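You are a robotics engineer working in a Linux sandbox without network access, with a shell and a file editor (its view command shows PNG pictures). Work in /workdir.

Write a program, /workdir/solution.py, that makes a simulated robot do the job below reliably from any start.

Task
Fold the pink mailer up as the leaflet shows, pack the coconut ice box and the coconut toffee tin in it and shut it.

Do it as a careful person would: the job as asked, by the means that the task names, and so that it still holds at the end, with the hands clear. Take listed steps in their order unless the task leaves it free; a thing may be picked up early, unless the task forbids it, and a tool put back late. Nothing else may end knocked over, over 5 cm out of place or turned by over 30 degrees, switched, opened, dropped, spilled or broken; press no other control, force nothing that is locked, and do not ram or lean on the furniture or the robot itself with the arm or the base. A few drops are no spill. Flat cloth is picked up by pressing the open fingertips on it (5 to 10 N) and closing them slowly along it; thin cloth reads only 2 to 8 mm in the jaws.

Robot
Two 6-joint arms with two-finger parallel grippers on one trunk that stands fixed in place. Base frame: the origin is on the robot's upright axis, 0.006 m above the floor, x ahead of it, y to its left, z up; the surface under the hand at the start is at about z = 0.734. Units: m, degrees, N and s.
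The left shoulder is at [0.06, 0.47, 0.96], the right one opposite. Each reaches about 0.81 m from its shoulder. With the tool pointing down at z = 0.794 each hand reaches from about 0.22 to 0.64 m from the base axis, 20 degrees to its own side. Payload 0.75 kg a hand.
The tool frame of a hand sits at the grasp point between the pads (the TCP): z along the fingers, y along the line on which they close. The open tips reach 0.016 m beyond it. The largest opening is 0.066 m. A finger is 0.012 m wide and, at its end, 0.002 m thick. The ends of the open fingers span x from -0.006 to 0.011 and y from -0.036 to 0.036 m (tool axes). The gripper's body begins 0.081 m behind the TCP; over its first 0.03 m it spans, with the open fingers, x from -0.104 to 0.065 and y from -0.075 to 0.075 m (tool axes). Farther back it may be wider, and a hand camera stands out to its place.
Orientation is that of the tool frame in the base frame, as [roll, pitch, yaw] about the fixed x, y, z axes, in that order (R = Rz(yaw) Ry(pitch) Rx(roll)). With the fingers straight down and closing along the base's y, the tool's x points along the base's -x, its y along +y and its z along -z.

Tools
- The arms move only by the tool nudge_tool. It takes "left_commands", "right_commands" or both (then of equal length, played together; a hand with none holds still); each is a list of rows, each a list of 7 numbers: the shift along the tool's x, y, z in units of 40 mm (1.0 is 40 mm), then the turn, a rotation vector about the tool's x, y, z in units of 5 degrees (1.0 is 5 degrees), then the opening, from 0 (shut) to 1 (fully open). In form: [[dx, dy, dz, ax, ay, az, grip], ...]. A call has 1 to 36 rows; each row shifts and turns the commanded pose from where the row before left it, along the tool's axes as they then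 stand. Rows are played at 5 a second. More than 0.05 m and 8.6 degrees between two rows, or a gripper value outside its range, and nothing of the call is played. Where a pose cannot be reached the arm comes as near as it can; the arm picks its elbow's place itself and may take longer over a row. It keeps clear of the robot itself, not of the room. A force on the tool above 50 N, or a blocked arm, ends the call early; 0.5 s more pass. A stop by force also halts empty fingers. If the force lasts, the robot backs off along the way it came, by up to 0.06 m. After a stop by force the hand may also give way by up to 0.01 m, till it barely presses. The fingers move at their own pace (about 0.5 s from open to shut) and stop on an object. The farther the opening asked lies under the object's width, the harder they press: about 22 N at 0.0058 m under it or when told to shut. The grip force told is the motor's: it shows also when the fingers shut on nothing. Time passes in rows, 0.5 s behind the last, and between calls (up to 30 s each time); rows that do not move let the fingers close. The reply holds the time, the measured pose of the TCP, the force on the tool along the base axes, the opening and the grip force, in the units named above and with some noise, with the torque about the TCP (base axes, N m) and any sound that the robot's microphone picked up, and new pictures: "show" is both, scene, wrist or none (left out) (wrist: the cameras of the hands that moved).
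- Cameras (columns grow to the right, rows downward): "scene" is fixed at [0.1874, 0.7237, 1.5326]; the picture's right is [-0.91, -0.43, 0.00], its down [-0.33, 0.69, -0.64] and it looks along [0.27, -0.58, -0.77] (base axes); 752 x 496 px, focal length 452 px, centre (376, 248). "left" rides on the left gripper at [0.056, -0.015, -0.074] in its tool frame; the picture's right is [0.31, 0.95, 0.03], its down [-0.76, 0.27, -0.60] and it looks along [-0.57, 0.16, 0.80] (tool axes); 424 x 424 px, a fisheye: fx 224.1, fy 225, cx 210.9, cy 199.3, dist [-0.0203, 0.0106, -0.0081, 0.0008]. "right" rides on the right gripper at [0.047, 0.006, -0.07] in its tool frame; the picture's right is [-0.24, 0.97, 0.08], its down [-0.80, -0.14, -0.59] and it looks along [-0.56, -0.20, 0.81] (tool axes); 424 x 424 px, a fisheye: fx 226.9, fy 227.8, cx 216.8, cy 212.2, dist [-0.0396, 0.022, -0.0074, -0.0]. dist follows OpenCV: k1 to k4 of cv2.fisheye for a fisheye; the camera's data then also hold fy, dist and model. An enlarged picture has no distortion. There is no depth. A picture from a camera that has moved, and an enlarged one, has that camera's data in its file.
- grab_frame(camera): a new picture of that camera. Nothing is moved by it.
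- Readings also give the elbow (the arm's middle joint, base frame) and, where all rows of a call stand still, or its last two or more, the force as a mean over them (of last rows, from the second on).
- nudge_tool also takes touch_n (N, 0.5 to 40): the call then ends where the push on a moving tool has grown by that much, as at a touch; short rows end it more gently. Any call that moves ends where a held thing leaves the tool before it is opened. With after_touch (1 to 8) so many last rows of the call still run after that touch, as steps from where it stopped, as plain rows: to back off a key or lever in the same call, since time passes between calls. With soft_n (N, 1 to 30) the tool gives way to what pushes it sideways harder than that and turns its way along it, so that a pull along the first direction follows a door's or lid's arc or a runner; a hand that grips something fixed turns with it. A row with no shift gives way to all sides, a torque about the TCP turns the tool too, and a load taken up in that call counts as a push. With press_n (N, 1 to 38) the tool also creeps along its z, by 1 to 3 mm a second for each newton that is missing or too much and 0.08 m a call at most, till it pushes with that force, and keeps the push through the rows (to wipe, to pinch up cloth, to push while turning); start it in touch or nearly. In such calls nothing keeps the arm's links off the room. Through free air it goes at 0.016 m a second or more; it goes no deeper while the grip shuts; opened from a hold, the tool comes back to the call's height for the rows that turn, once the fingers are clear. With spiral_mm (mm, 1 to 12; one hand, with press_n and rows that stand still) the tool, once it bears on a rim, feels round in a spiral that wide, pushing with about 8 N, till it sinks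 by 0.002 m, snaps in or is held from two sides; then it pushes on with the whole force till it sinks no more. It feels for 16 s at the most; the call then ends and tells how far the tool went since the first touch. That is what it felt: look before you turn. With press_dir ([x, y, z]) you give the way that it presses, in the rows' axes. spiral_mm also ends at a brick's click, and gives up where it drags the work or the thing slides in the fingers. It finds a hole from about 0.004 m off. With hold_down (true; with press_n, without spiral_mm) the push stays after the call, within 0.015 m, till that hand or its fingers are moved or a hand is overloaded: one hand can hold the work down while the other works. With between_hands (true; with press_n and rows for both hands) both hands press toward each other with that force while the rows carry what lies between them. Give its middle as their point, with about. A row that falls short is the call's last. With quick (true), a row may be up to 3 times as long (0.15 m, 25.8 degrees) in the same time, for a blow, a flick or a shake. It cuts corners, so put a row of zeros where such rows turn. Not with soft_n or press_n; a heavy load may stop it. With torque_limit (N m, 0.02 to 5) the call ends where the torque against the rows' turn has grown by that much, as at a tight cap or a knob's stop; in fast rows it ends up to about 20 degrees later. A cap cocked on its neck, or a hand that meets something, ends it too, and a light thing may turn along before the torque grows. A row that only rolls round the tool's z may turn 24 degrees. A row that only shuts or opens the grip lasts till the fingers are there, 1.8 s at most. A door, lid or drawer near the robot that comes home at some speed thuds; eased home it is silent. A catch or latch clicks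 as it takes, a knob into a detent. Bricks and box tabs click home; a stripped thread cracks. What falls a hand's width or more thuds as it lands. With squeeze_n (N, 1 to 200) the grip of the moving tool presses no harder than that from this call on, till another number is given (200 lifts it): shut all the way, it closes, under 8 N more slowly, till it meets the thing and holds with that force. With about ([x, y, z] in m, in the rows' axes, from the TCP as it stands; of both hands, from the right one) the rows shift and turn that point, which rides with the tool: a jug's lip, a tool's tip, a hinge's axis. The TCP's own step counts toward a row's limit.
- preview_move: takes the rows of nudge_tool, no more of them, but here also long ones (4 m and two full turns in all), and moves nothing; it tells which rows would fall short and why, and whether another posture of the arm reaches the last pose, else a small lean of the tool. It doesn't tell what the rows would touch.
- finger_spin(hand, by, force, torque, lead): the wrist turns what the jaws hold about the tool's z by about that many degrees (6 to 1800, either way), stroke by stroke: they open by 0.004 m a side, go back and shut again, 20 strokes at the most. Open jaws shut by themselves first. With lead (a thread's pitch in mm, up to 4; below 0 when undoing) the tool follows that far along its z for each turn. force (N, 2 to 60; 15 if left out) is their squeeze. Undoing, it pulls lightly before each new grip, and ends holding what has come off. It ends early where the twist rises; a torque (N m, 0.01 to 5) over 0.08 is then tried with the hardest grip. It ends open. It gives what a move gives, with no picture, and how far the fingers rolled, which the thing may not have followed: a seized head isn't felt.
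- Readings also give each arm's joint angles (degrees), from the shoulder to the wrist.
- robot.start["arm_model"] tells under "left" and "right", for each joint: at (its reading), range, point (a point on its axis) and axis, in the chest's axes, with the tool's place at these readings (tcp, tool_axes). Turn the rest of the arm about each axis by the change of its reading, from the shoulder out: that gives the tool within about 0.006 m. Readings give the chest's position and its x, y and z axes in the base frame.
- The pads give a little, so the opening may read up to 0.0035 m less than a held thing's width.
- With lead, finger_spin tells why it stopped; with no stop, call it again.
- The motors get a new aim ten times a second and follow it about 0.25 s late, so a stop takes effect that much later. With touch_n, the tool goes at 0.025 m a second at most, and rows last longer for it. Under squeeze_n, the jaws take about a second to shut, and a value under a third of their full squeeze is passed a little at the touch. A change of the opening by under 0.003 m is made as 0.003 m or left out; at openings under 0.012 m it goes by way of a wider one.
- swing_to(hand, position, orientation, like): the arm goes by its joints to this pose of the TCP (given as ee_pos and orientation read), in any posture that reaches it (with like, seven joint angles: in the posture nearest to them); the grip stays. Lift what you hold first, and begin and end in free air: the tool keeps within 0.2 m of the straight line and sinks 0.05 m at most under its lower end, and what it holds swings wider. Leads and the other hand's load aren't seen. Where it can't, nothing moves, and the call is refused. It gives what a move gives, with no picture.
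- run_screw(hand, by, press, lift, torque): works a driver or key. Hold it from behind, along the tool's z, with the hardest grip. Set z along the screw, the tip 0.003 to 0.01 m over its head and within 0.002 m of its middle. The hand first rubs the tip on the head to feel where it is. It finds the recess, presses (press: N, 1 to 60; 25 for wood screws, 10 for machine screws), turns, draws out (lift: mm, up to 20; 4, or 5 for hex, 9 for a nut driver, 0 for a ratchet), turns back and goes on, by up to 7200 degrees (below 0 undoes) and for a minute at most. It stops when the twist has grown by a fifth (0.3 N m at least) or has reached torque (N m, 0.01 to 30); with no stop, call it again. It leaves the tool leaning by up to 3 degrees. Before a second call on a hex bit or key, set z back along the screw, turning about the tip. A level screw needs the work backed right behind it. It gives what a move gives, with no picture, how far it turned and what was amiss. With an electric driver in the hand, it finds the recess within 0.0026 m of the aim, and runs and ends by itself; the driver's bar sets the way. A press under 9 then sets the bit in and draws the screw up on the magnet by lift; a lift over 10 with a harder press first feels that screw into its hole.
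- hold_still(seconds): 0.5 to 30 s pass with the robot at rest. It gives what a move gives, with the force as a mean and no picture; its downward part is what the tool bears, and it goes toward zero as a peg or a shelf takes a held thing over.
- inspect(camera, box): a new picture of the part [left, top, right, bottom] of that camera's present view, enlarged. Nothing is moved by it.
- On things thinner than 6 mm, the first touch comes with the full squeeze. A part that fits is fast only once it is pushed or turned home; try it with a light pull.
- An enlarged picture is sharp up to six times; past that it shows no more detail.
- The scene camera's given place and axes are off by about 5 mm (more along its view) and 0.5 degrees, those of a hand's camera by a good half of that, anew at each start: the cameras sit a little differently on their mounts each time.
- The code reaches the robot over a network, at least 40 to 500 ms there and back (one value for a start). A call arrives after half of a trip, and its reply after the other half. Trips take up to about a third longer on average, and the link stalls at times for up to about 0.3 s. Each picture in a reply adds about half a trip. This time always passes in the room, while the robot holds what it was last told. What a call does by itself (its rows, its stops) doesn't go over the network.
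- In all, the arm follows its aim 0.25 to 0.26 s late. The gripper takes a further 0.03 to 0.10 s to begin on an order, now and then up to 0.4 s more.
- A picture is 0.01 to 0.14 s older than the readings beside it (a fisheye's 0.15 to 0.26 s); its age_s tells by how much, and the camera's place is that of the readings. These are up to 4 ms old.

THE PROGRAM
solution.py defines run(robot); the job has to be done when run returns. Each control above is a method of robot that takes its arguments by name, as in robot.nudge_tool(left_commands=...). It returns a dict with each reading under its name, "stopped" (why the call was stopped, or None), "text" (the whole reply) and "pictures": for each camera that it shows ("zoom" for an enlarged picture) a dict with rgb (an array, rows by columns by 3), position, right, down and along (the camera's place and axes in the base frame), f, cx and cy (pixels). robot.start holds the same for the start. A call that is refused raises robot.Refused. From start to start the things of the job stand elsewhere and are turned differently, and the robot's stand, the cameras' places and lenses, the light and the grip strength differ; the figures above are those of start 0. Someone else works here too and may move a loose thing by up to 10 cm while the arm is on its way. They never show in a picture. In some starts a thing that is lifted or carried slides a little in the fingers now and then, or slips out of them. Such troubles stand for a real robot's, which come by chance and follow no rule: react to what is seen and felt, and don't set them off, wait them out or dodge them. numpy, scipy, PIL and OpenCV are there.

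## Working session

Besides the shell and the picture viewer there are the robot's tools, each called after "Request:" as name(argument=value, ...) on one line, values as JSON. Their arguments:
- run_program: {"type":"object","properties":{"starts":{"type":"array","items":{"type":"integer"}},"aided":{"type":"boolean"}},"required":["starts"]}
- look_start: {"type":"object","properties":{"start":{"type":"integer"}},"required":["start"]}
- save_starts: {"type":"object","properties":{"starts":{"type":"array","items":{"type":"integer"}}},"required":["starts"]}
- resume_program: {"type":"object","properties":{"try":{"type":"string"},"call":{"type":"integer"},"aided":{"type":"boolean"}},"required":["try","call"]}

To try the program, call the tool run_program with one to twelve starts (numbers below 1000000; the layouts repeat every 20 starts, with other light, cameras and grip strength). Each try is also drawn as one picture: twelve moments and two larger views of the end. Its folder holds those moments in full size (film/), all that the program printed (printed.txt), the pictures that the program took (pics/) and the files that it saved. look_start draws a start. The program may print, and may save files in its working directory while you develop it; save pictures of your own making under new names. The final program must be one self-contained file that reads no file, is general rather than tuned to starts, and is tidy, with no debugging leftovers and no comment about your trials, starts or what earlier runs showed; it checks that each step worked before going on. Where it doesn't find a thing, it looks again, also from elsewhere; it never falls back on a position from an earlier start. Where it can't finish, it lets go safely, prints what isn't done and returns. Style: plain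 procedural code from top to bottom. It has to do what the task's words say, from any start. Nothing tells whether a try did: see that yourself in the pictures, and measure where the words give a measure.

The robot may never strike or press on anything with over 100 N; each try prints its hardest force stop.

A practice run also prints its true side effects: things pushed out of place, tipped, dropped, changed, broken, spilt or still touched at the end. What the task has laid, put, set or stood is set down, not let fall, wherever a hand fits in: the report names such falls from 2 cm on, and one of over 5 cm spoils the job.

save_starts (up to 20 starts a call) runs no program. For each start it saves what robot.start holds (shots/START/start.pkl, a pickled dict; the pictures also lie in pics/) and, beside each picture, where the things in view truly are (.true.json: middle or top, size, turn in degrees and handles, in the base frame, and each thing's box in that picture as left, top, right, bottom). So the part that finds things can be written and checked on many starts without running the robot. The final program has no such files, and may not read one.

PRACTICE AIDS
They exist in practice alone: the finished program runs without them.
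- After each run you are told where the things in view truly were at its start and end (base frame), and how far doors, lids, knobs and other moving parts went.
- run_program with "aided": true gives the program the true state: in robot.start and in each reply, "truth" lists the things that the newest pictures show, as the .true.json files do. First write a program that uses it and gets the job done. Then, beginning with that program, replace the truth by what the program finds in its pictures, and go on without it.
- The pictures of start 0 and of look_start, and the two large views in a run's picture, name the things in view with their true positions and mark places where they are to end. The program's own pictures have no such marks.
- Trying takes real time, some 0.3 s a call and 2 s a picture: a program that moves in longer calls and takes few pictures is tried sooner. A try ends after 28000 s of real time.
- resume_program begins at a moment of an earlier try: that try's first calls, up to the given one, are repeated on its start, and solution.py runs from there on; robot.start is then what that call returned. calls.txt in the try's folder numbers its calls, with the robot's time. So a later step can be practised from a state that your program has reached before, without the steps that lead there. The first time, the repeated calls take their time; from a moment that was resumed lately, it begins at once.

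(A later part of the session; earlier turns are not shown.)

```bash
cd /workdir && ls src && wc -l src/*.py && cat b.sh
```

```text
10_geometry.py
20_arms.py
30_mailer.py
40_vision.py
50_moves.py
55_look.py
60_fold.py
65_pack.py
70_shut.py
80_job.py
dev.py
x1.py
   85 src/10_geometry.py
  178 src/20_arms.py
   72 src/30_mailer.py
  220 src/40_vision.py
  161 src/50_moves.py
  135 src/55_look.py
  259 src/60_fold.py
   93 src/65_pack.py
   80 src/70_shut.py
  262 src/80_job.py
   95 src/dev.py
   13 src/x1.py
 1653 total
#!/bin/bash
# build a dev solution from src/[0-9]*.py + dev + experiment files
cd /workdir; cat src/[0-9]*.py src/dev.py $(for x in "$@"; do echo src/$x.py; done) > solution.py; python3 -m py_compile solution.py
```

```bash
cd /workdir && cat src/10_geometry.py src/20_arms.py src/30_mailer.py
```

```text
import re

import cv2
import numpy as np
from scipy.optimize import least_squares
from scipy.spatial.transform import Rotation

# ---------------------------------------------------------------- geometry (mm, degrees)

RAD = np.pi / 180
inv = np.linalg.inv
norm = np.linalg.norm


def sin(a):
    return np.sin(a * RAD)


def cos(a):
    return np.cos(a * RAD)


def unit(v):
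    v = np.asarray(v, float)
    return v / np.maximum(norm(v, axis=-1, keepdims=True), 1e-12)


def skew(a):
    return np.array([[0, -a[2], a[1]], [a[2], 0, -a[0]], [-a[1], a[0], 0]])


def rot(axis, angle):
    k = skew(axis)
    return np.eye(3) + sin(angle) * k + (1 - cos(angle)) * k @ k


def rot_z(angle):
    return rot((0, 0, 1), angle)


def pose(p, r=np.eye(3)):
    m = np.eye(4)
    m[:3, :3], m[:3, 3] = r, p
    return m


def offset(x):
    """The pose for a shift x[:3] and a rotation vector x[3:]."""
    return pose(x[:3], rot(unit(x[3:6]), norm(x[3:6])))


def twist(a, b):
    """Shift and rotation vector that lead from pose a to pose b."""
    return np.r_[b[:3, 3] - a[:3, 3], Rotation.from_matrix(b[:3, :3] @ a[:3, :3].T).as_rotvec() / RAD]


def blend(a, b, share):
    step = twist(a, b) * share
    return pose(a[:3, 3] + step[:3], offset(step)[:3, :3] @ a[:3, :3])


def apply(m, points):
    return np.asarray(points, float) @ m[:3, :3].T + m[:3, 3]


def level_pose(x):
    """The pose for x, y, z and a turn about the upright."""
    return pose(x[:3], rot_z(x[3]))


def heading(m):
    return np.arctan2(m[1, 0], m[0, 0]) / RAD


def squared_up(columns):
    u, _, vt = np.linalg.svd(np.column_stack(columns))
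    return u @ vt


def lean(toward, tilt, jaws):
    """Tool axes: the jaws close along azimuth `jaws`, then the wrist leans toward azimuth `toward`."""
    down = rot_z(jaws - 90) @ np.diag([-1.0, 1, -1])
    return rot((-sin(toward), cos(toward), 0), tilt) @ down


# ---------------------------------------------------------------- the arms

HANDS = ('left', 'right')
TIP = 16.0          # the fingertips lie this far beyond the TCP
JAW = 66.0          # widest opening
PARK = np.array([5.0, -18, 105, 0, 80, 5])
FRICTION = np.array([0.19, 0.54, 0.39, 0.18, 0.26, 0.21])     # lag of each joint behind its aim
FRICTION_PER_LOAD = np.array([0, 0.075, 0, 0, 0, 0])
SAG_PER_LOAD = np.array([0, -0.175, -0.10, -0.54, -0.2, 0])
GIVE = np.array([0.35, 0.21, 0.22, 0.3, 0.2, 2.7])           # degrees per N m
DECK = np.array([180, 833])                                  # front edge and top of the robot's own deck
HAND_BALLS = np.array([(-86, 0, -115, 35), (0, 52, -92, 31), (0, -52, -92, 31), (50, -4, -76, 24),
                       (0, 0, -140, 40), (0, 0, -200, 45)])  # the hand's bulk: centres and radii, tool axes
FINGER = ((0, 4, 3), (45, 20, 24), (66, 22, 42), (85, 22, 46))  # behind its tip: half its width, its thickness

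arms = {}
world = {}


def check(condition, trouble):
    if not condition:
        raise RuntimeError(trouble)


def make_arm(start, hand):
    m, six = start['arm_model'][hand], [0, 1, 3, 4, 5, 6]
    chest = 1000 * np.array(start['chest position'])
    return dict(at=np.array(m['at'])[six], limits=np.array(m['range'])[six],
                point=1000 * np.array(m['point'])[six] + chest, axis=unit(np.array(m['axis'])[six]),
                tool=pose(1000 * np.array(m['tcp']) + chest, squared_up(m['tool_axes'])),
                zero=np.zeros(6), mount=np.zeros(6), way=np.zeros(6), gap=JAW, hold=None)


def forward(arm, q):
    """Tool pose, Jacobian and joint places for the joint angles q."""
    r, t = np.eye(3), np.zeros(3)
    points, axes = np.zeros((6, 3)), np.zeros((6, 3))
    for i in range(6):
        points[i], axes[i] = r @ arm['point'][i] + t, r @ arm['axis'][i]
        r = r @ rot(arm['axis'][i], q[i] - arm['at'][i])
        t = points[i] - r @ arm['point'][i]
    tool = pose(t, r) @ arm['tool']
    return tool, np.vstack([np.cross(axes, tool[:3, 3] - points).T * RAD, axes.T]), points


def inverse(arm, goal, q):
    """Joint angles near q for the tool pose; the fingertips' place counts more than their lean."""
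    low, high = arm['limits'][:, 0] + arm['zero'] + 4, arm['limits'][:, 1] + arm['zero'] - 4
    low[2] = 22
    q, weight = np.clip(q, low, high), np.array([1, 1, 1, 0.3, 0.3, 0.3])
    reach = pose((0, 0, TIP))
    for _ in range(25):
        tool, jac, _ = forward(arm, q)
        miss = twist(tool @ reach, goal @ reach)
        jac[:3] -= skew(tool[:3, 2] * TIP) @ jac[3:] * RAD
        jac *= weight[:, None]
        for _ in range(2):
            step = np.linalg.solve(jac.T @ jac + 0.002 * np.eye(6), jac.T @ (miss * weight))
            jac[:, ((q <= low) & (step < 0)) | ((q >= high) & (step > 0))] = 0
        if np.abs(step).max() < 0.01:
            break
        q = np.clip(q + step * min(1, 20 / np.abs(step).max()), low, high)
    return q, miss


def gravity_load(arm, q):
    tool, jac, p = forward(arm, q)
    masses = ((0.3 * p[1] + 0.7 * p[2], 7.7, 1), (0.4 * p[2] + 0.6 * p[4], 7.3, 2),
              (0.45 * tool[:3, 3] + 0.55 * p[4], 9.3, 4))
    return sum(weight / 1000 * (np.cross(at - p, (0, 0, -1)) * jac[3:].T).sum(1) * (np.arange(6) <= last)
               for at, weight, last in masses)


def lag(arm, q, way):
    """How far the aim has to lead each joint to keep it moving that way."""
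    load = gravity_load(arm, q)
    return way * (FRICTION + FRICTION_PER_LOAD * np.abs(load)) + SAG_PER_LOAD * load


def read_pose(reply, hand):
    return pose(1000 * np.array(reply[hand + '_ee_pos']),
                Rotation.from_euler('xyz', reply[hand + '_orientation'], degrees=True).as_matrix())


def take_readings(reply):
    world['reply'] = reply
    world['clicks'] = world.get('clicks', 0) + reply['text'].count('click')
    for hand, arm in arms.items():
        q = np.delete(reply[hand + '_joint angles'], 2)
        tool, jac, _ = forward(arm, q)
        arm['read_tool'] = read_pose(reply, hand)
        q += np.linalg.solve(jac.T @ jac + 4 * np.eye(6), jac.T @ twist(tool, arm['read_tool']))
        arm['read'] = q
        arm['width'] = 1000 * reply[hand + '_gripper_width']


def true_joints(arm):
    return arm['read'] + arm['zero']


def true_tool(hand):
    return forward(arms[hand], true_joints(arms[hand]))[0]


def swing_aim(hand, aim, like):
    angles = Rotation.from_matrix(aim[:3, :3]).as_euler('xyz', degrees=True)
    take_readings(world['robot'].swing_to(hand=hand, position=(aim[:3, 3] / 1000).tolist(),
                                          orientation=angles.tolist(), like=np.insert(like, 2, 0).tolist()))
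    arms[hand]['aim'] = aim


def swing(hand, q, splits=2):
    """Swing to a posture, in parts if the arc is too wide; this also makes the robot's aim known."""
    arm = arms[hand]
    read = q - arm['zero']
    way = np.clip((read - arm['read']) / 0.5, -1, 1)
    try:
        swing_aim(hand, forward(arm, read + lag(arm, read, way))[0], read)
    except world['robot'].Refused as refusal:
        if not splits:
            raise RuntimeError(f'the {hand} arm cannot swing there: {refusal}')
        swing(hand, (true_joints(arm) + q) / 2, splits - 1)
        swing(hand, q, splits - 1)
    arm.update(q=q, way=way)


def wait(seconds):
    take_readings(world['robot'].hold_still(seconds=seconds))


def row_between(a, b, gap):
    step = twist(np.eye(4), inv(a) @ b)
    return [*(step[:3] / 40).tolist(), *(step[3:] / 5).tolist(), float(np.clip(gap / JAW, 0, 1))]


def play(paths, **options):
    """Run the hands together through lists of (true joint angles, jaw gap), one entry a row."""
    plan = []
    state = {hand: {key: arms[hand][key] for key in ('q', 'way', 'aim', 'gap')} for hand in paths}
    for i in range(max(len(path) for path in paths.values())):
        before, state, parts = state, {}, 1
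        for hand, path in paths.items():
            arm, old = arms[hand], before[hand]
            q, gap = path[min(i, len(path) - 1)]
            way = np.clip(old['way'] + (q - old['q']) / 0.04, -1, 1)
            read = q - arm['zero']
            aim = forward(arm, read + lag(arm, read, way))[0]
            state[hand] = dict(q=q, way=way, aim=aim, gap=gap)
            step = twist(old['aim'], aim)
            parts = max(parts, int(norm(step[:3]) / 49) + 1, int(norm(step[3:]) / 8.5) + 1)
        for k in range(1, parts):
            plan.append({hand: dict(state[hand], aim=blend(before[hand]['aim'], state[hand]['aim'], k / parts))
                         for hand in paths})
        plan.append(state)
    while plan:
        chunk = plan[:36 if len(plan) > 72 or len(plan) <= 36 else len(plan) // 2]
        rows = {}
        for hand in paths:
            aims = [arms[hand]['aim']] + [state[hand]['aim'] for state in chunk]
            rows[hand + '_commands'] = [row_between(a, b, state[hand]['gap'])
                                        for a, b, state in zip(aims, aims[1:], chunk)]
        reply = world['robot'].nudge_tool(**rows, **options)
        take_readings(reply)
        let_go = re.search(r'stopped in row (\d+).*left the tool', reply['text'])
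        if let_go:
            chunk = chunk[:int(let_go.group(1))]
        for hand in paths:
            arms[hand].update(chunk[-1][hand])
        if let_go:
            for hand in paths:
                swing_aim(hand, arms[hand]['aim'], arms[hand]['read'])
        elif reply['stopped'] or 'hand out of reach' in reply['text']:
            for hand in paths:
                swing(hand, true_joints(arms[hand]))
            raise RuntimeError('an arm was stopped on its way')
        plan = plan[len(chunk):]


# ---------------------------------------------------------------- the mailer
# Its frame lies under the middle of its floor: u runs toward the lid, v to the left, z up.

BOARD = 3.0
ROUGH_TABLE = 738.0         # the table's height to within a centimetre or two; the cameras find it exactly
TRAY_RIM, TRAY_FLOOR, SWEET_HEIGHT = 12.0, 3.5, 19.0
SIDES = {'left': 1, 'right': -1}
OTHER = {'left': 'right', 'right': 'left'}
ENDS = {'back': 1, 'front': -1}
SWEETS = ('ice box', 'toffee tin')


def mirrored(half):
    return half + [(u, -v) for u, v in half[::-1]]


def make_panels():
    """name: (parent, point on the crease, axis of the fold, clockwise outline on the flat blank)"""
    panels = {
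        'floor': (None, (0, 0), (1, 0), mirrored([(-56.5, 83.3), (56.5, 83.3)])),
        'front': ('floor', (-56.5, 0), (0, 1),
                  mirrored([(-109.5, 2), (-112.5, 7.5), (-120, 11), (-120, 80), (-56.5, 80)])),
        'back': ('floor', (56.5, 0), (0, -1), mirrored([(56.5, 80), (119.7, 80)])),
        'lid': ('back', (119.7, 0), (0, -1), mirrored([(119.7, 72.5), (229.7, 72.5)])),
        'tuck': ('lid', (229.7, 0), (0, -1),
                 mirrored([(229.7, 67.5), (268, 67.5), (277, 64.5), (283.5, 58), (286.5, 49)]))}
    ear = [(59.5, 80), (59.5, 129), (64, 132.5), (102, 132.5), (116, 107), (118, 80)]
    inner = [(19, 214.3), (22, 217.7), (37.5, 217.7), (40.5, 214.3), (51.5, 214.3), (53.5, 153.3)]
    wing = [(121.5, 72.5), (127, 88), (137, 102), (151, 115), (168.5, 126.5), (203.5, 126.5), (222.5, 72.5)]
    for side, s in SIDES.items():
        for name, parent, crease, outline in (
                ('front ear', 'front', 80, [(-u, v) for u, v in ear[::-1]]),
                ('back ear', 'back', 80, ear),
                ('outer', 'floor', 83.3,
                 [(-56.5, 83.3), (-57.8, 90), (-57.8, 146.5), (57.8, 146.5), (57.8, 90), (56.5, 83.3)]),
                ('top', side + ' outer', 146.5, [(-54, 146.5), (-54, 153.3), (54, 153.3), (54, 146.5)]),
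                ('inner', side + ' top', 153.3, [(-u, v) for u, v in inner[::-1]] + inner),
                ('wing', 'lid', 72.5, wing)):
            panels[side + ' ' + name] = (parent, (0, s * crease), (s, 0), [(u, s * v) for u, v in outline][::s])
    return panels


PANELS = make_panels()


def panel_poses(folds):
    """For each panel, the pose that takes it from the flat blank to where these folds put it."""
    poses = {}
    for name, (parent, point, axis, _) in PANELS.items():
        r, pivot = rot((*axis, 0), folds.get(name, 0)), np.array([*point, BOARD / 2])
        poses[name] = poses.get(parent, np.eye(4)) @ pose(pivot - r @ pivot, r)
    return poses


def in_pieces(corners, step):
    """A closed outline as short pieces: (pieces, two ends, xyz)."""
    ends = np.vstack([np.linspace(a, b, int(norm(b - a) / step) + 1, endpoint=False)
                      for a, b in zip(np.array(corners), np.roll(corners, -1, 0))])
    ends = np.c_[ends, np.zeros(len(ends))]
    return np.stack([ends, np.roll(ends, -1, 0)], 1)


RIMS = [in_pieces(panel[3], 6) for panel in PANELS.values()]
RIM, RIM_PANEL = np.vstack(RIMS), np.repeat(np.arange(len(RIMS)), [len(rim) for rim in RIMS])


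def folded(folds, pieces=RIM, panels=RIM_PANEL):
    """Where these folds put pieces of the flat blank."""
    poses = np.array(list(panel_poses(folds).values()))[panels]
    return pieces @ poses[:, :3, :3].transpose(0, 2, 1) + poses[:, None, :3, 3]
```

```bash
cd /workdir && cat src/40_vision.py src/50_moves.py
```

```text
# ---------------------------------------------------------------- pictures

def told_camera(picture):
    return pose(1000 * np.array(picture['position']), squared_up([picture[k] for k in ('right', 'down', 'along')]))


def project(picture, points):
    """Pixels of points given in the camera's axes."""
    centre = [picture['cx'], picture['cy']]
    if 'dist' not in picture:
        return points[..., :2] / np.maximum(points[..., 2:], 1) * picture['f'] + centre
    r = norm(points[..., :2], axis=-1, keepdims=True) + 1e-9
    angle = np.arctan2(r, points[..., 2:])
    bent = angle * np.polyval([*picture['dist'][::-1], 1], np.minimum(angle, 1.3) ** 2)
    return points[..., :2] / r * bent * [picture['f'], picture['fy']] + centre


def seen(picture, points):
    return project(picture, apply(inv(picture['pose']), points))


def sample(image, pixels):
    return cv2.remap(image, np.float32(pixels[..., 0]), np.float32(pixels[..., 1]), cv2.INTER_LINEAR)


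def develop(picture, camera, gap, pink_level):
    """Add maps of the things' colours and their votes: +1 for that colour, -1 for another, 0 where unseen."""
    smooth = cv2.GaussianBlur(picture['rgb'].astype(np.float32), (0, 0), 0.8)
    red, green, blue = np.log(smooth + 8).transpose(2, 0, 1)
    clear = np.zeros(red.shape, np.uint8)
    cv2.fillConvexPoly(clear, cv2.convexHull(cv2.findNonZero(np.uint8(cv2.blur(smooth.max(2), (5, 5)) > 14))), 1)
    for s in (1, -1):
        finger = np.array([(3 + k * half, s * (gap / 2 + out), TIP - back) for back, half, thick in FINGER
                           for k in (1, -1) for out in (0, thick)])
        finger = np.vstack([np.linspace(corner, finger, 4).reshape(-1, 3) for corner in finger])
        cv2.fillConvexPoly(clear, cv2.convexHull(np.int32(project(picture, apply(inv(camera), finger)))), 0)
    clear = np.float32(cv2.erode(clear, np.ones((7, 7))))
    light = smooth.max(2) / np.percentile(smooth.max(2), 75)
    pink = 0.6 * red + blue - 1.6 * green
    level = np.percentile(pink[light * clear > 0.4], 97) if pink_level is None else pink_level
    maps = dict(pink=pink - level + 0.14, teal=(green - red - np.abs(blue - green) / 2 - 0.25) / 2.5,
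                pale=(np.minimum(green, blue) - np.percentile(green, 75) + 0.2) / 5, dark=-np.log(light + 0.55) / 3)
    votes = {name: np.float32(np.clip(image / 0.06, -1, 1) * clear) for name, image in maps.items()}
    open_view = np.float32(clear * ((light > 0.33) | (cv2.blur(votes['pink'], (5, 5)) > 0)))
    votes['pink'] *= open_view
    picture.update(maps={name: np.float32(image) for name, image in maps.items()}, votes=votes, pink_level=level,
                   light=np.float32(light), usable=dict(pink=open_view, teal=clear, pale=clear, dark=clear))


def hand_picture(hand):
    """A picture from a hand's camera, with that camera's true pose."""
    arm = arms[hand]
    wait(0.5)
    picture = world['robot'].grab_frame(camera=hand)['pictures'][hand]
    camera = arm['camera'] @ offset(arm['mount'])
    picture['pose'] = true_tool(hand) @ camera
    develop(picture, camera, arm['width'], arm['pink_level'])
    return picture


def search(picture, colour, frame, pieces, reach, turns, step):
    """The level pose round `frame` at which an outline parts this colour best from the rest."""
    pieces = pieces[::len(pieces) // 90 + 1]
    points, eye = pieces.mean(1), apply(inv(frame), picture['pose'][:3, 3])
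    outward = 0.8 * step * unit(np.cross(pieces[:, 1] - pieces[:, 0], points - eye) * (1, 1, 0))
    probes, signs = np.vstack([points - outward, points + outward]), np.repeat((1, -1), len(points))
    steps = step * np.arange(-(reach // step), reach // step + 1)
    shifts, options = np.stack(np.meshgrid(steps, steps, 0), -1).reshape(-1, 3), []
    for turn in turns:
        turned = frame @ level_pose((0, 0, 0, turn))
        votes = sample(picture['votes'][colour], seen(picture, apply(turned, probes) + shifts[:, None]))
        score = (votes * signs).mean(1) - 0.03 * norm(shifts, axis=1) / reach - 1e-4 * abs(turn)
        options.append((score.max(), pose(shifts[score.argmax()]) @ turned))
    return max(options, key=lambda option: option[0])[1]


def on_screen(picture, pieces):
    """The middles of an outline's pieces in the picture, and their outward normals."""
    ends = seen(picture, pieces)
    return ends.mean(1), unit(ends[:, 1] - ends[:, 0])[:, ::-1] * (1, -1)


def colour_edges(picture, colour, pixels, normals, reach):
    """Along each normal, where the colour ends: the distances, and which of them were found."""
    steps = np.arange(-reach - 3, reach + 3.01, 0.5)
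    lines = pixels[:, None] + steps[None, :, None] * normals[:, None]
    kernel = np.r_[-6:7] * np.exp(-np.r_[-6:7] ** 2 / 12)
    values = sample(picture['maps'][colour], lines)
    drop = -cv2.filter2D(values, -1, kernel[None] / kernel[7:].sum())[:, 6:-6]
    fair = (sample(picture['usable'][colour], lines[:, 12:]) > 0.9) & (values[:, :-12] > -0.04)
    i, best = np.arange(len(pixels)), np.argmax(drop * fair, 1)
    k = np.clip(best, 1, drop.shape[1] - 2)
    before, peak, after = drop[i, k - 1], drop[i, k], drop[i, k + 1]
    found = (peak > 0.07) & fair[i, k] & (k == best) & (peak >= before) & (peak >= after)
    light = sample(picture['light'], lines) + 0.05
    glare = 0.8 * np.log(light[i, k + 12] / light[i, k])        # blur moves a change of colour to the darker side
    return steps[6:-6][k] + 0.25 * (before - after) / np.minimum(before + after - 2 * peak, -1e-6) + glare, found


def fit_outline(picture, colour, outline, spread, reaches):
    """Vary a shape within `spread` until its outline lies on the colour's edges.

    outline(x) picks the pieces that show at x and gives a function for their places. The result is x,
    the fit's normal matrix, the number of pieces that lie on an edge and their share of those in view.
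    """
    x, free = np.zeros(len(spread)), np.eye(len(spread))[np.flatnonzero(spread)]
    for reach in reaches:
        pieces = outline(x)
        pixels, normals = on_screen(picture, pieces(x))
        if len(pixels) < 15:
            return x, None, 0, 0
        distance, found = colour_edges(picture, colour, pixels, normals, reach)
        edges, usual = pixels + distance[:, None] * normals, max(reach / 6, 0.7)

        def misfit(y):
            across = ((on_screen(picture, pieces(y @ free))[0] - edges) * normals).sum(1)[found] / usual
            return np.r_[usual * np.sign(across) * np.sqrt(np.log1p(across ** 2)), y / (free @ spread)]

        fit = least_squares(misfit, free @ x, x_scale=free @ spread, max_nfev=15, ftol=1e-3)
        x = fit.x @ free
    count = (np.abs(fit.fun[:found.sum()]) < 0.85).sum()
    in_view = sample(picture['usable'][colour], (pixels + 3 * normals)[None]) > 0.9
    return x, fit.jac.T @ fit.jac, count, count / max(in_view.sum(), 1)


def silhouette(picture, mailer, folds, zoom):
    """The mailer's mask in a picture, and the rims of the faces that it shows, clockwise as seen."""
    eye = apply(inv(mailer), picture['pose'][:3, 3])
    inside = np.array([(eye - m[:3, 3]) @ m[:3, 2] > BOARD / 2 for m in panel_poses(folds).values()])
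    rims = np.where(inside[RIM_PANEL, None, None], RIM + (0, 0, BOARD), RIM[:, ::-1] + (0, 0, 0.7))
    corners = np.int32(16 * zoom * seen(picture, apply(mailer, folded(folds, rims)[:, 0])))
    mask = np.zeros(zoom * np.array(picture['rgb'].shape[:2]), np.uint8)
    for panel in range(len(PANELS)):
        cv2.fillPoly(mask, [corners[RIM_PANEL == panel]], 1, shift=4)
    return mask, rims


def mailer_outline(picture, mailer, folds):
    """The pieces of the blank that make the mailer's outline in a picture, and their panels."""
    mask, rims = silhouette(picture, mailer, folds, 3)
    pixels, normals = on_screen(picture, apply(mailer, folded(folds, rims)))
    across = sample(mask, 3 * (pixels[:, None] + np.array([[-2.5], [0.7], [2], [4]]) * normals[:, None]))
    outer = (across == (1, 0, 0, 0)).all(1)
    return rims[outer], RIM_PANEL[outer]


def search_mailer(picture, mailer, folds, reach, turns):
    pieces = folded(folds, *mailer_outline(picture, mailer, folds))
    pieces = pieces[pieces[:, 0, 2] < 70]
    return search(picture, 'pink', mailer, pieces, reach, turns, 7) if len(pieces) > 15 else mailer


def search_fold(picture, mailer, folds, panel):
    """The angle of a panel that explains the picture best; the expected one where that does not tell."""
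    def score(angle):
        mask = silhouette(picture, mailer, {**folds, panel: angle}, 1)[0]
        return (picture['votes']['pink'] * mask).sum() - 1.5 * abs(angle - folds.get(panel, 0))

    return max([folds.get(panel, 0), *range(0, 131, 5 if panel in ('back', 'lid') else 10)], key=score)


def fit_mailer(picture, mailer, folds, spread, slack, reaches):
    """Fit the mailer's pose within `spread` and its folds within `slack`; then as fit_outline."""
    def state(x):
        changes = dict(zip(slack, x[6:]))
        return mailer @ offset(x), {name: folds.get(name, 0) + changes.get(name, 0) for name in PANELS}

    def outline(x):
        pieces = mailer_outline(picture, *state(x))
        return lambda y: apply(state(y)[0], folded(state(y)[1], *pieces))

    x, *quality = fit_outline(picture, 'pink', outline, np.r_[spread, list(slack.values())], reaches)
    return (*state(x), *quality)


def track_mailer(picture, mailer, folds, loose, reach):
    """The mailer's pose and folds in a picture, and whether the picture bears them out."""
    mailer, folds = search_mailer(picture, mailer, folds, reach, range(-20, 21, 5)), dict(folds)
    for panel in 2 * ['back', *loose] if loose else ['back']:
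        folds[panel] = search_fold(picture, mailer, folds, panel)
    slack = {name: 15 if name in loose or 'ear' in name else 5 if folds.get(name) else 1.5 for name in list(PANELS)[1:]}
    mailer, folds, _, count, share = fit_mailer(picture, mailer, folds, (50, 50, 0, 0, 0, 30), slack, (12, 8, 5, 3))
    return mailer, folds, count, share


def rounded(length, width, radius):
    """The clockwise outline of a rectangle with round corners."""
    return in_pieces([np.array(corner) * (length / 2 - radius, width / 2 - radius) + (radius * cos(a), radius * sin(a))
                      for k, corner in enumerate(((1, 1), (1, -1), (-1, -1), (-1, 1)))
                      for a in (np.arange(85, 0, -10) if radius else np.zeros(1)) - 90 * k], 5)


# colour, outline of the top, how far that colour runs down the sides, usual width, turns that look different
SHAPES = {'ice box': ('teal', rounded(90, 48, 0), 19, 48, range(0, 180, 9)),
          'toffee tin': ('pale', rounded(51, 51, 25.5), 0, 55.5, [0]),
          'tray': ('dark', rounded(200, 150, 18), 5, 150, range(0, 180, 9))}


def find_thing(picture, name, near, reach):
    """Look for a sweet or the tray, with its top at the height of `near` and within `reach` of it."""
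    colour, top, depth, width, turns = SHAPES[name]
    frame = search(picture, colour, pose(near), top - (0, 0, depth / 2), reach, turns, 5 + width // 25)

    def sized(pieces, x):
        return apply(frame @ offset(x), pieces * (1 + x[6] + x[7], 1 + x[6], 1))

    def outline(x):
        eye = apply(inv(frame @ offset(x)), picture['pose'][:3, 3])
        side_shows = np.cross(top[:, 1] - top[:, 0], eye - top[:, 0])[:, 2] > 0
        return lambda y: sized(top - side_shows[:, None, None] * (0, 0, depth), y)

    oblong = len(turns) > 1
    x, _, count, share = fit_outline(picture, colour, outline, np.array([20, 20, 0, 0, 0, 20 * oblong, 0.1, 0.1 * oblong]),
                                     (12, 8, 5, 3))
    if count < 0.55 * len(top) or share < 0.65 or np.abs(x[6:]).max() > 0.18:
        return None
    return dict(top=apply(frame, x[:3]), turn=heading(frame @ offset(x)), width=width * (1 + x[6]),
                outline=sized(top[:, 0], x), shown=count / len(top))


# ---------------------------------------------------------------- moves in the mailer's frame

def at(point, axes, gap=0.0, finger=0):
    """A waypoint: the tips' middle, or the inner edge of one fingertip (+1, -1), at a point of the mailer."""
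    return pose(np.asarray(point, float) - axes @ (3, finger * gap / 2, TIP), axes), gap


def shifted(waypoint, u=0.0, v=0.0, z=0.0):
    return pose((u, v, z)) @ waypoint[0], waypoint[1]


def opened(waypoint, gap):
    return waypoint[0], gap


def on(panel, point, folds):
    return apply(panel_poses(folds)[panel], point)


def carried(waypoint, panel, folds):
    """A waypoint on the flat blank, taken along by a panel."""
    return panel_poses(folds)[panel] @ waypoint[0], waypoint[1]


def sided(side, waypoint):
    """A waypoint on the mailer's left, mirrored if it is meant for the right."""
    flip = np.diag([1, SIDES[side], 1, 1])
    return flip @ waypoint[0] @ flip, waypoint[1]


def ended(end, waypoint):
    """A waypoint at the mailer's back, mirrored if it is meant for the front."""
    return np.diag([ENDS[end], 1, 1, 1]) @ waypoint[0] @ np.diag([1, ENDS[end], 1, 1]), waypoint[1]


def here(hand):
    """The waypoint that the hand was last sent to."""
    return inv(world['mailer']) @ forward(arms[hand], arms[hand]['q'])[0], arms[hand]['gap']


def distance_to(goal):
    """How far the mailer is from a pose; a degree counts as 3 mm."""
    return norm(twist(world['mailer'], goal) * (1, 1, 1, 3, 3, 3))


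def missed(hand, waypoint):
    """How far the fingertips are from a waypoint."""
    return apply(inv(world['mailer']) @ true_tool(hand), (3, 0, TIP)) - apply(waypoint[0], (3, 0, TIP))


def posture(hand, waypoint, flipped=False):
    """Joint angles for a waypoint, with the elbow up and the wrist bent the usual or the other way."""
    arm, goal = arms[hand], world['mailer'] @ waypoint[0]
    tool, _, p = forward(arm, np.zeros(6))
    wrist = apply(goal @ inv(tool), p[4]) - p[1]
    upper, fore = p[2] - p[1], norm(p[4] - p[2])
    span = min(norm(wrist), norm(upper) + fore - 1)
    bend = np.arccos(span / (norm(upper) + fore)) / RAD
    crank = np.arctan2(upper[0], upper[2]) / RAD
    way = np.sign(arm['axis'][0, 2])
    q = np.array([way * np.arctan2(wrist[1], wrist[0]) / RAD, np.arccos(unit(wrist)[2]) / RAD - bend - crank,
                  2 * bend + crank, 0, 0, 0])
    turn = Rotation.from_matrix(forward(arm, q)[0][:3, :3].T @ goal[:3, :3])
    q[3:] = turn.as_euler('ZYZ', degrees=True) * (way, 1, way)
    if flipped:
        q[3:] = q[3] % 360 - 180, -q[4], q[5] % 360 - 180
    return inverse(arm, goal, q)


def line_path(hand, waypoints, step, turn=6.0, start=None):
    """Rows along straight lines of the fingertips through the waypoints."""
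    arm, reach = arms[hand], pose((0, 0, TIP))
    q, gap = start or (arm['q'], arm['gap'])
    last, rows = forward(arm, q)[0] @ reach, []
    for tool, end_gap in waypoints:
        there = world['mailer'] @ tool @ reach
        way = twist(last, there)
        n = int(max(norm(way[:3]) / step, norm(way[3:]) / turn, abs(end_gap - gap) / 22) - 1e-3) + 1
        for k in range(1, n + 1):
            new = inverse(arm, blend(last, there, k / n) @ inv(reach), q)[0]
            parts = int(np.abs(new - q).max() / 11) + 1
            rows += [(q + (new - q) * j / parts, gap + (end_gap - gap) * k / n) for j in range(1, parts + 1)]
            q = new
        last, gap = there, end_gap
    return rows


def awkwardness(arm, q, obstacles):
    """How near a posture comes to a straight wrist, where the arm loses its way, to the deck or to obstacles."""
    tool, _, p = forward(arm, q)
    centres = np.vstack([apply(tool, HAND_BALLS[:, :3]), p[4] + np.outer((0.2, 0.4), p[2] - p[4])])
    space = norm(np.maximum(centres[:, ::2] - DECK, 0), axis=1)
    if len(obstacles):
        space = np.minimum(space, norm(centres[:, None] - obstacles, axis=2).min(1))
    return max(16 - abs(q[4]), 0) + max(12 - (space - [*HAND_BALLS[:, 3], 40, 40]).min(), 0)


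def best_posture(hand, waypoints, obstacles=()):
    """The posture for the first waypoint from which the arm follows the others best, and how badly it does."""
    arm, options = arms[hand], []
    for flipped in (False, True):
        first, miss = posture(hand, waypoints[0], flipped)
        q, worst = first, norm(miss) + awkwardness(arm, first, obstacles)
        for waypoint in waypoints[1:]:
            rows = line_path(hand, [waypoint], 30, 15, (q, waypoint[1]))
            q = rows[-1][0]
            worst = max(worst, norm(twist(forward(arm, q)[0], world['mailer'] @ waypoint[0])),
                        *[awkwardness(arm, row[0], obstacles) for row in rows])
        options.append((worst + 0.002 * np.abs(first - arm['q']).sum() + 0.3 * flipped, first, worst))
    return min(options, key=lambda option: option[0])[1:]


def approach(hand, *waypoints):
    """Swing to the first waypoint; the wrist is turned over well away from the work."""
    arm = arms[hand]
    q = best_posture(hand, waypoints)[0]
    if q[4] * arm['q'][4] < 0 or np.abs(q - arm['q'])[3:].max() > 110:
        swing(hand, np.r_[PARK[:3], arm['q'][3:]])
        swing(hand, np.r_[PARK[:3], q[3:]])
    swing(hand, q)


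def move(hand, *waypoints, step=15.0, **options):
    play({hand: line_path(hand, waypoints, step)}, **options)


def go_and_open(hand, waypoint):
    approach(hand, waypoint)
    if arms[hand]['gap'] < JAW:
        play({hand: [(arms[hand]['q'], JAW)] * 2})


def park(hand):
    swing(hand, np.r_[PARK[:3], arms[hand]['q'][3:]])
    swing(hand, PARK)


def withdraw(hand):
    """Let go of whatever the hand touches and take it out of the way."""
    arm = arms[hand]
    arm['hold'] = None
    tool = inv(world['mailer']) @ true_tool(hand)
    if tool[2, 3] < 260:
        free = shifted((tool, min(arm['width'] + 10, JAW)), z=3)
        back = shifted(free, *(-65 * tool[:3, 2]))
        for waypoint in (free, back, shifted(back, z=np.clip(230 - back[0][2, 3], 0, 130))):
            try:
                move(hand, waypoint, waypoint, step=10, squeeze_n=200)
            except RuntimeError:
                continue
    park(hand)


def pressing(hand, force, gap, rows=4):
    """Rows that build up a force (N, the mailer's axes) on what the fingers touch."""
    arm = arms[hand]
    q = true_joints(arm)
    torque = forward(arm, q)[1][:3].T @ world['mailer'][:3, :3] @ force / RAD / 1000
    return [(q + GIVE * torque * k / rows, gap) for k in range(1, rows + 1)]
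```

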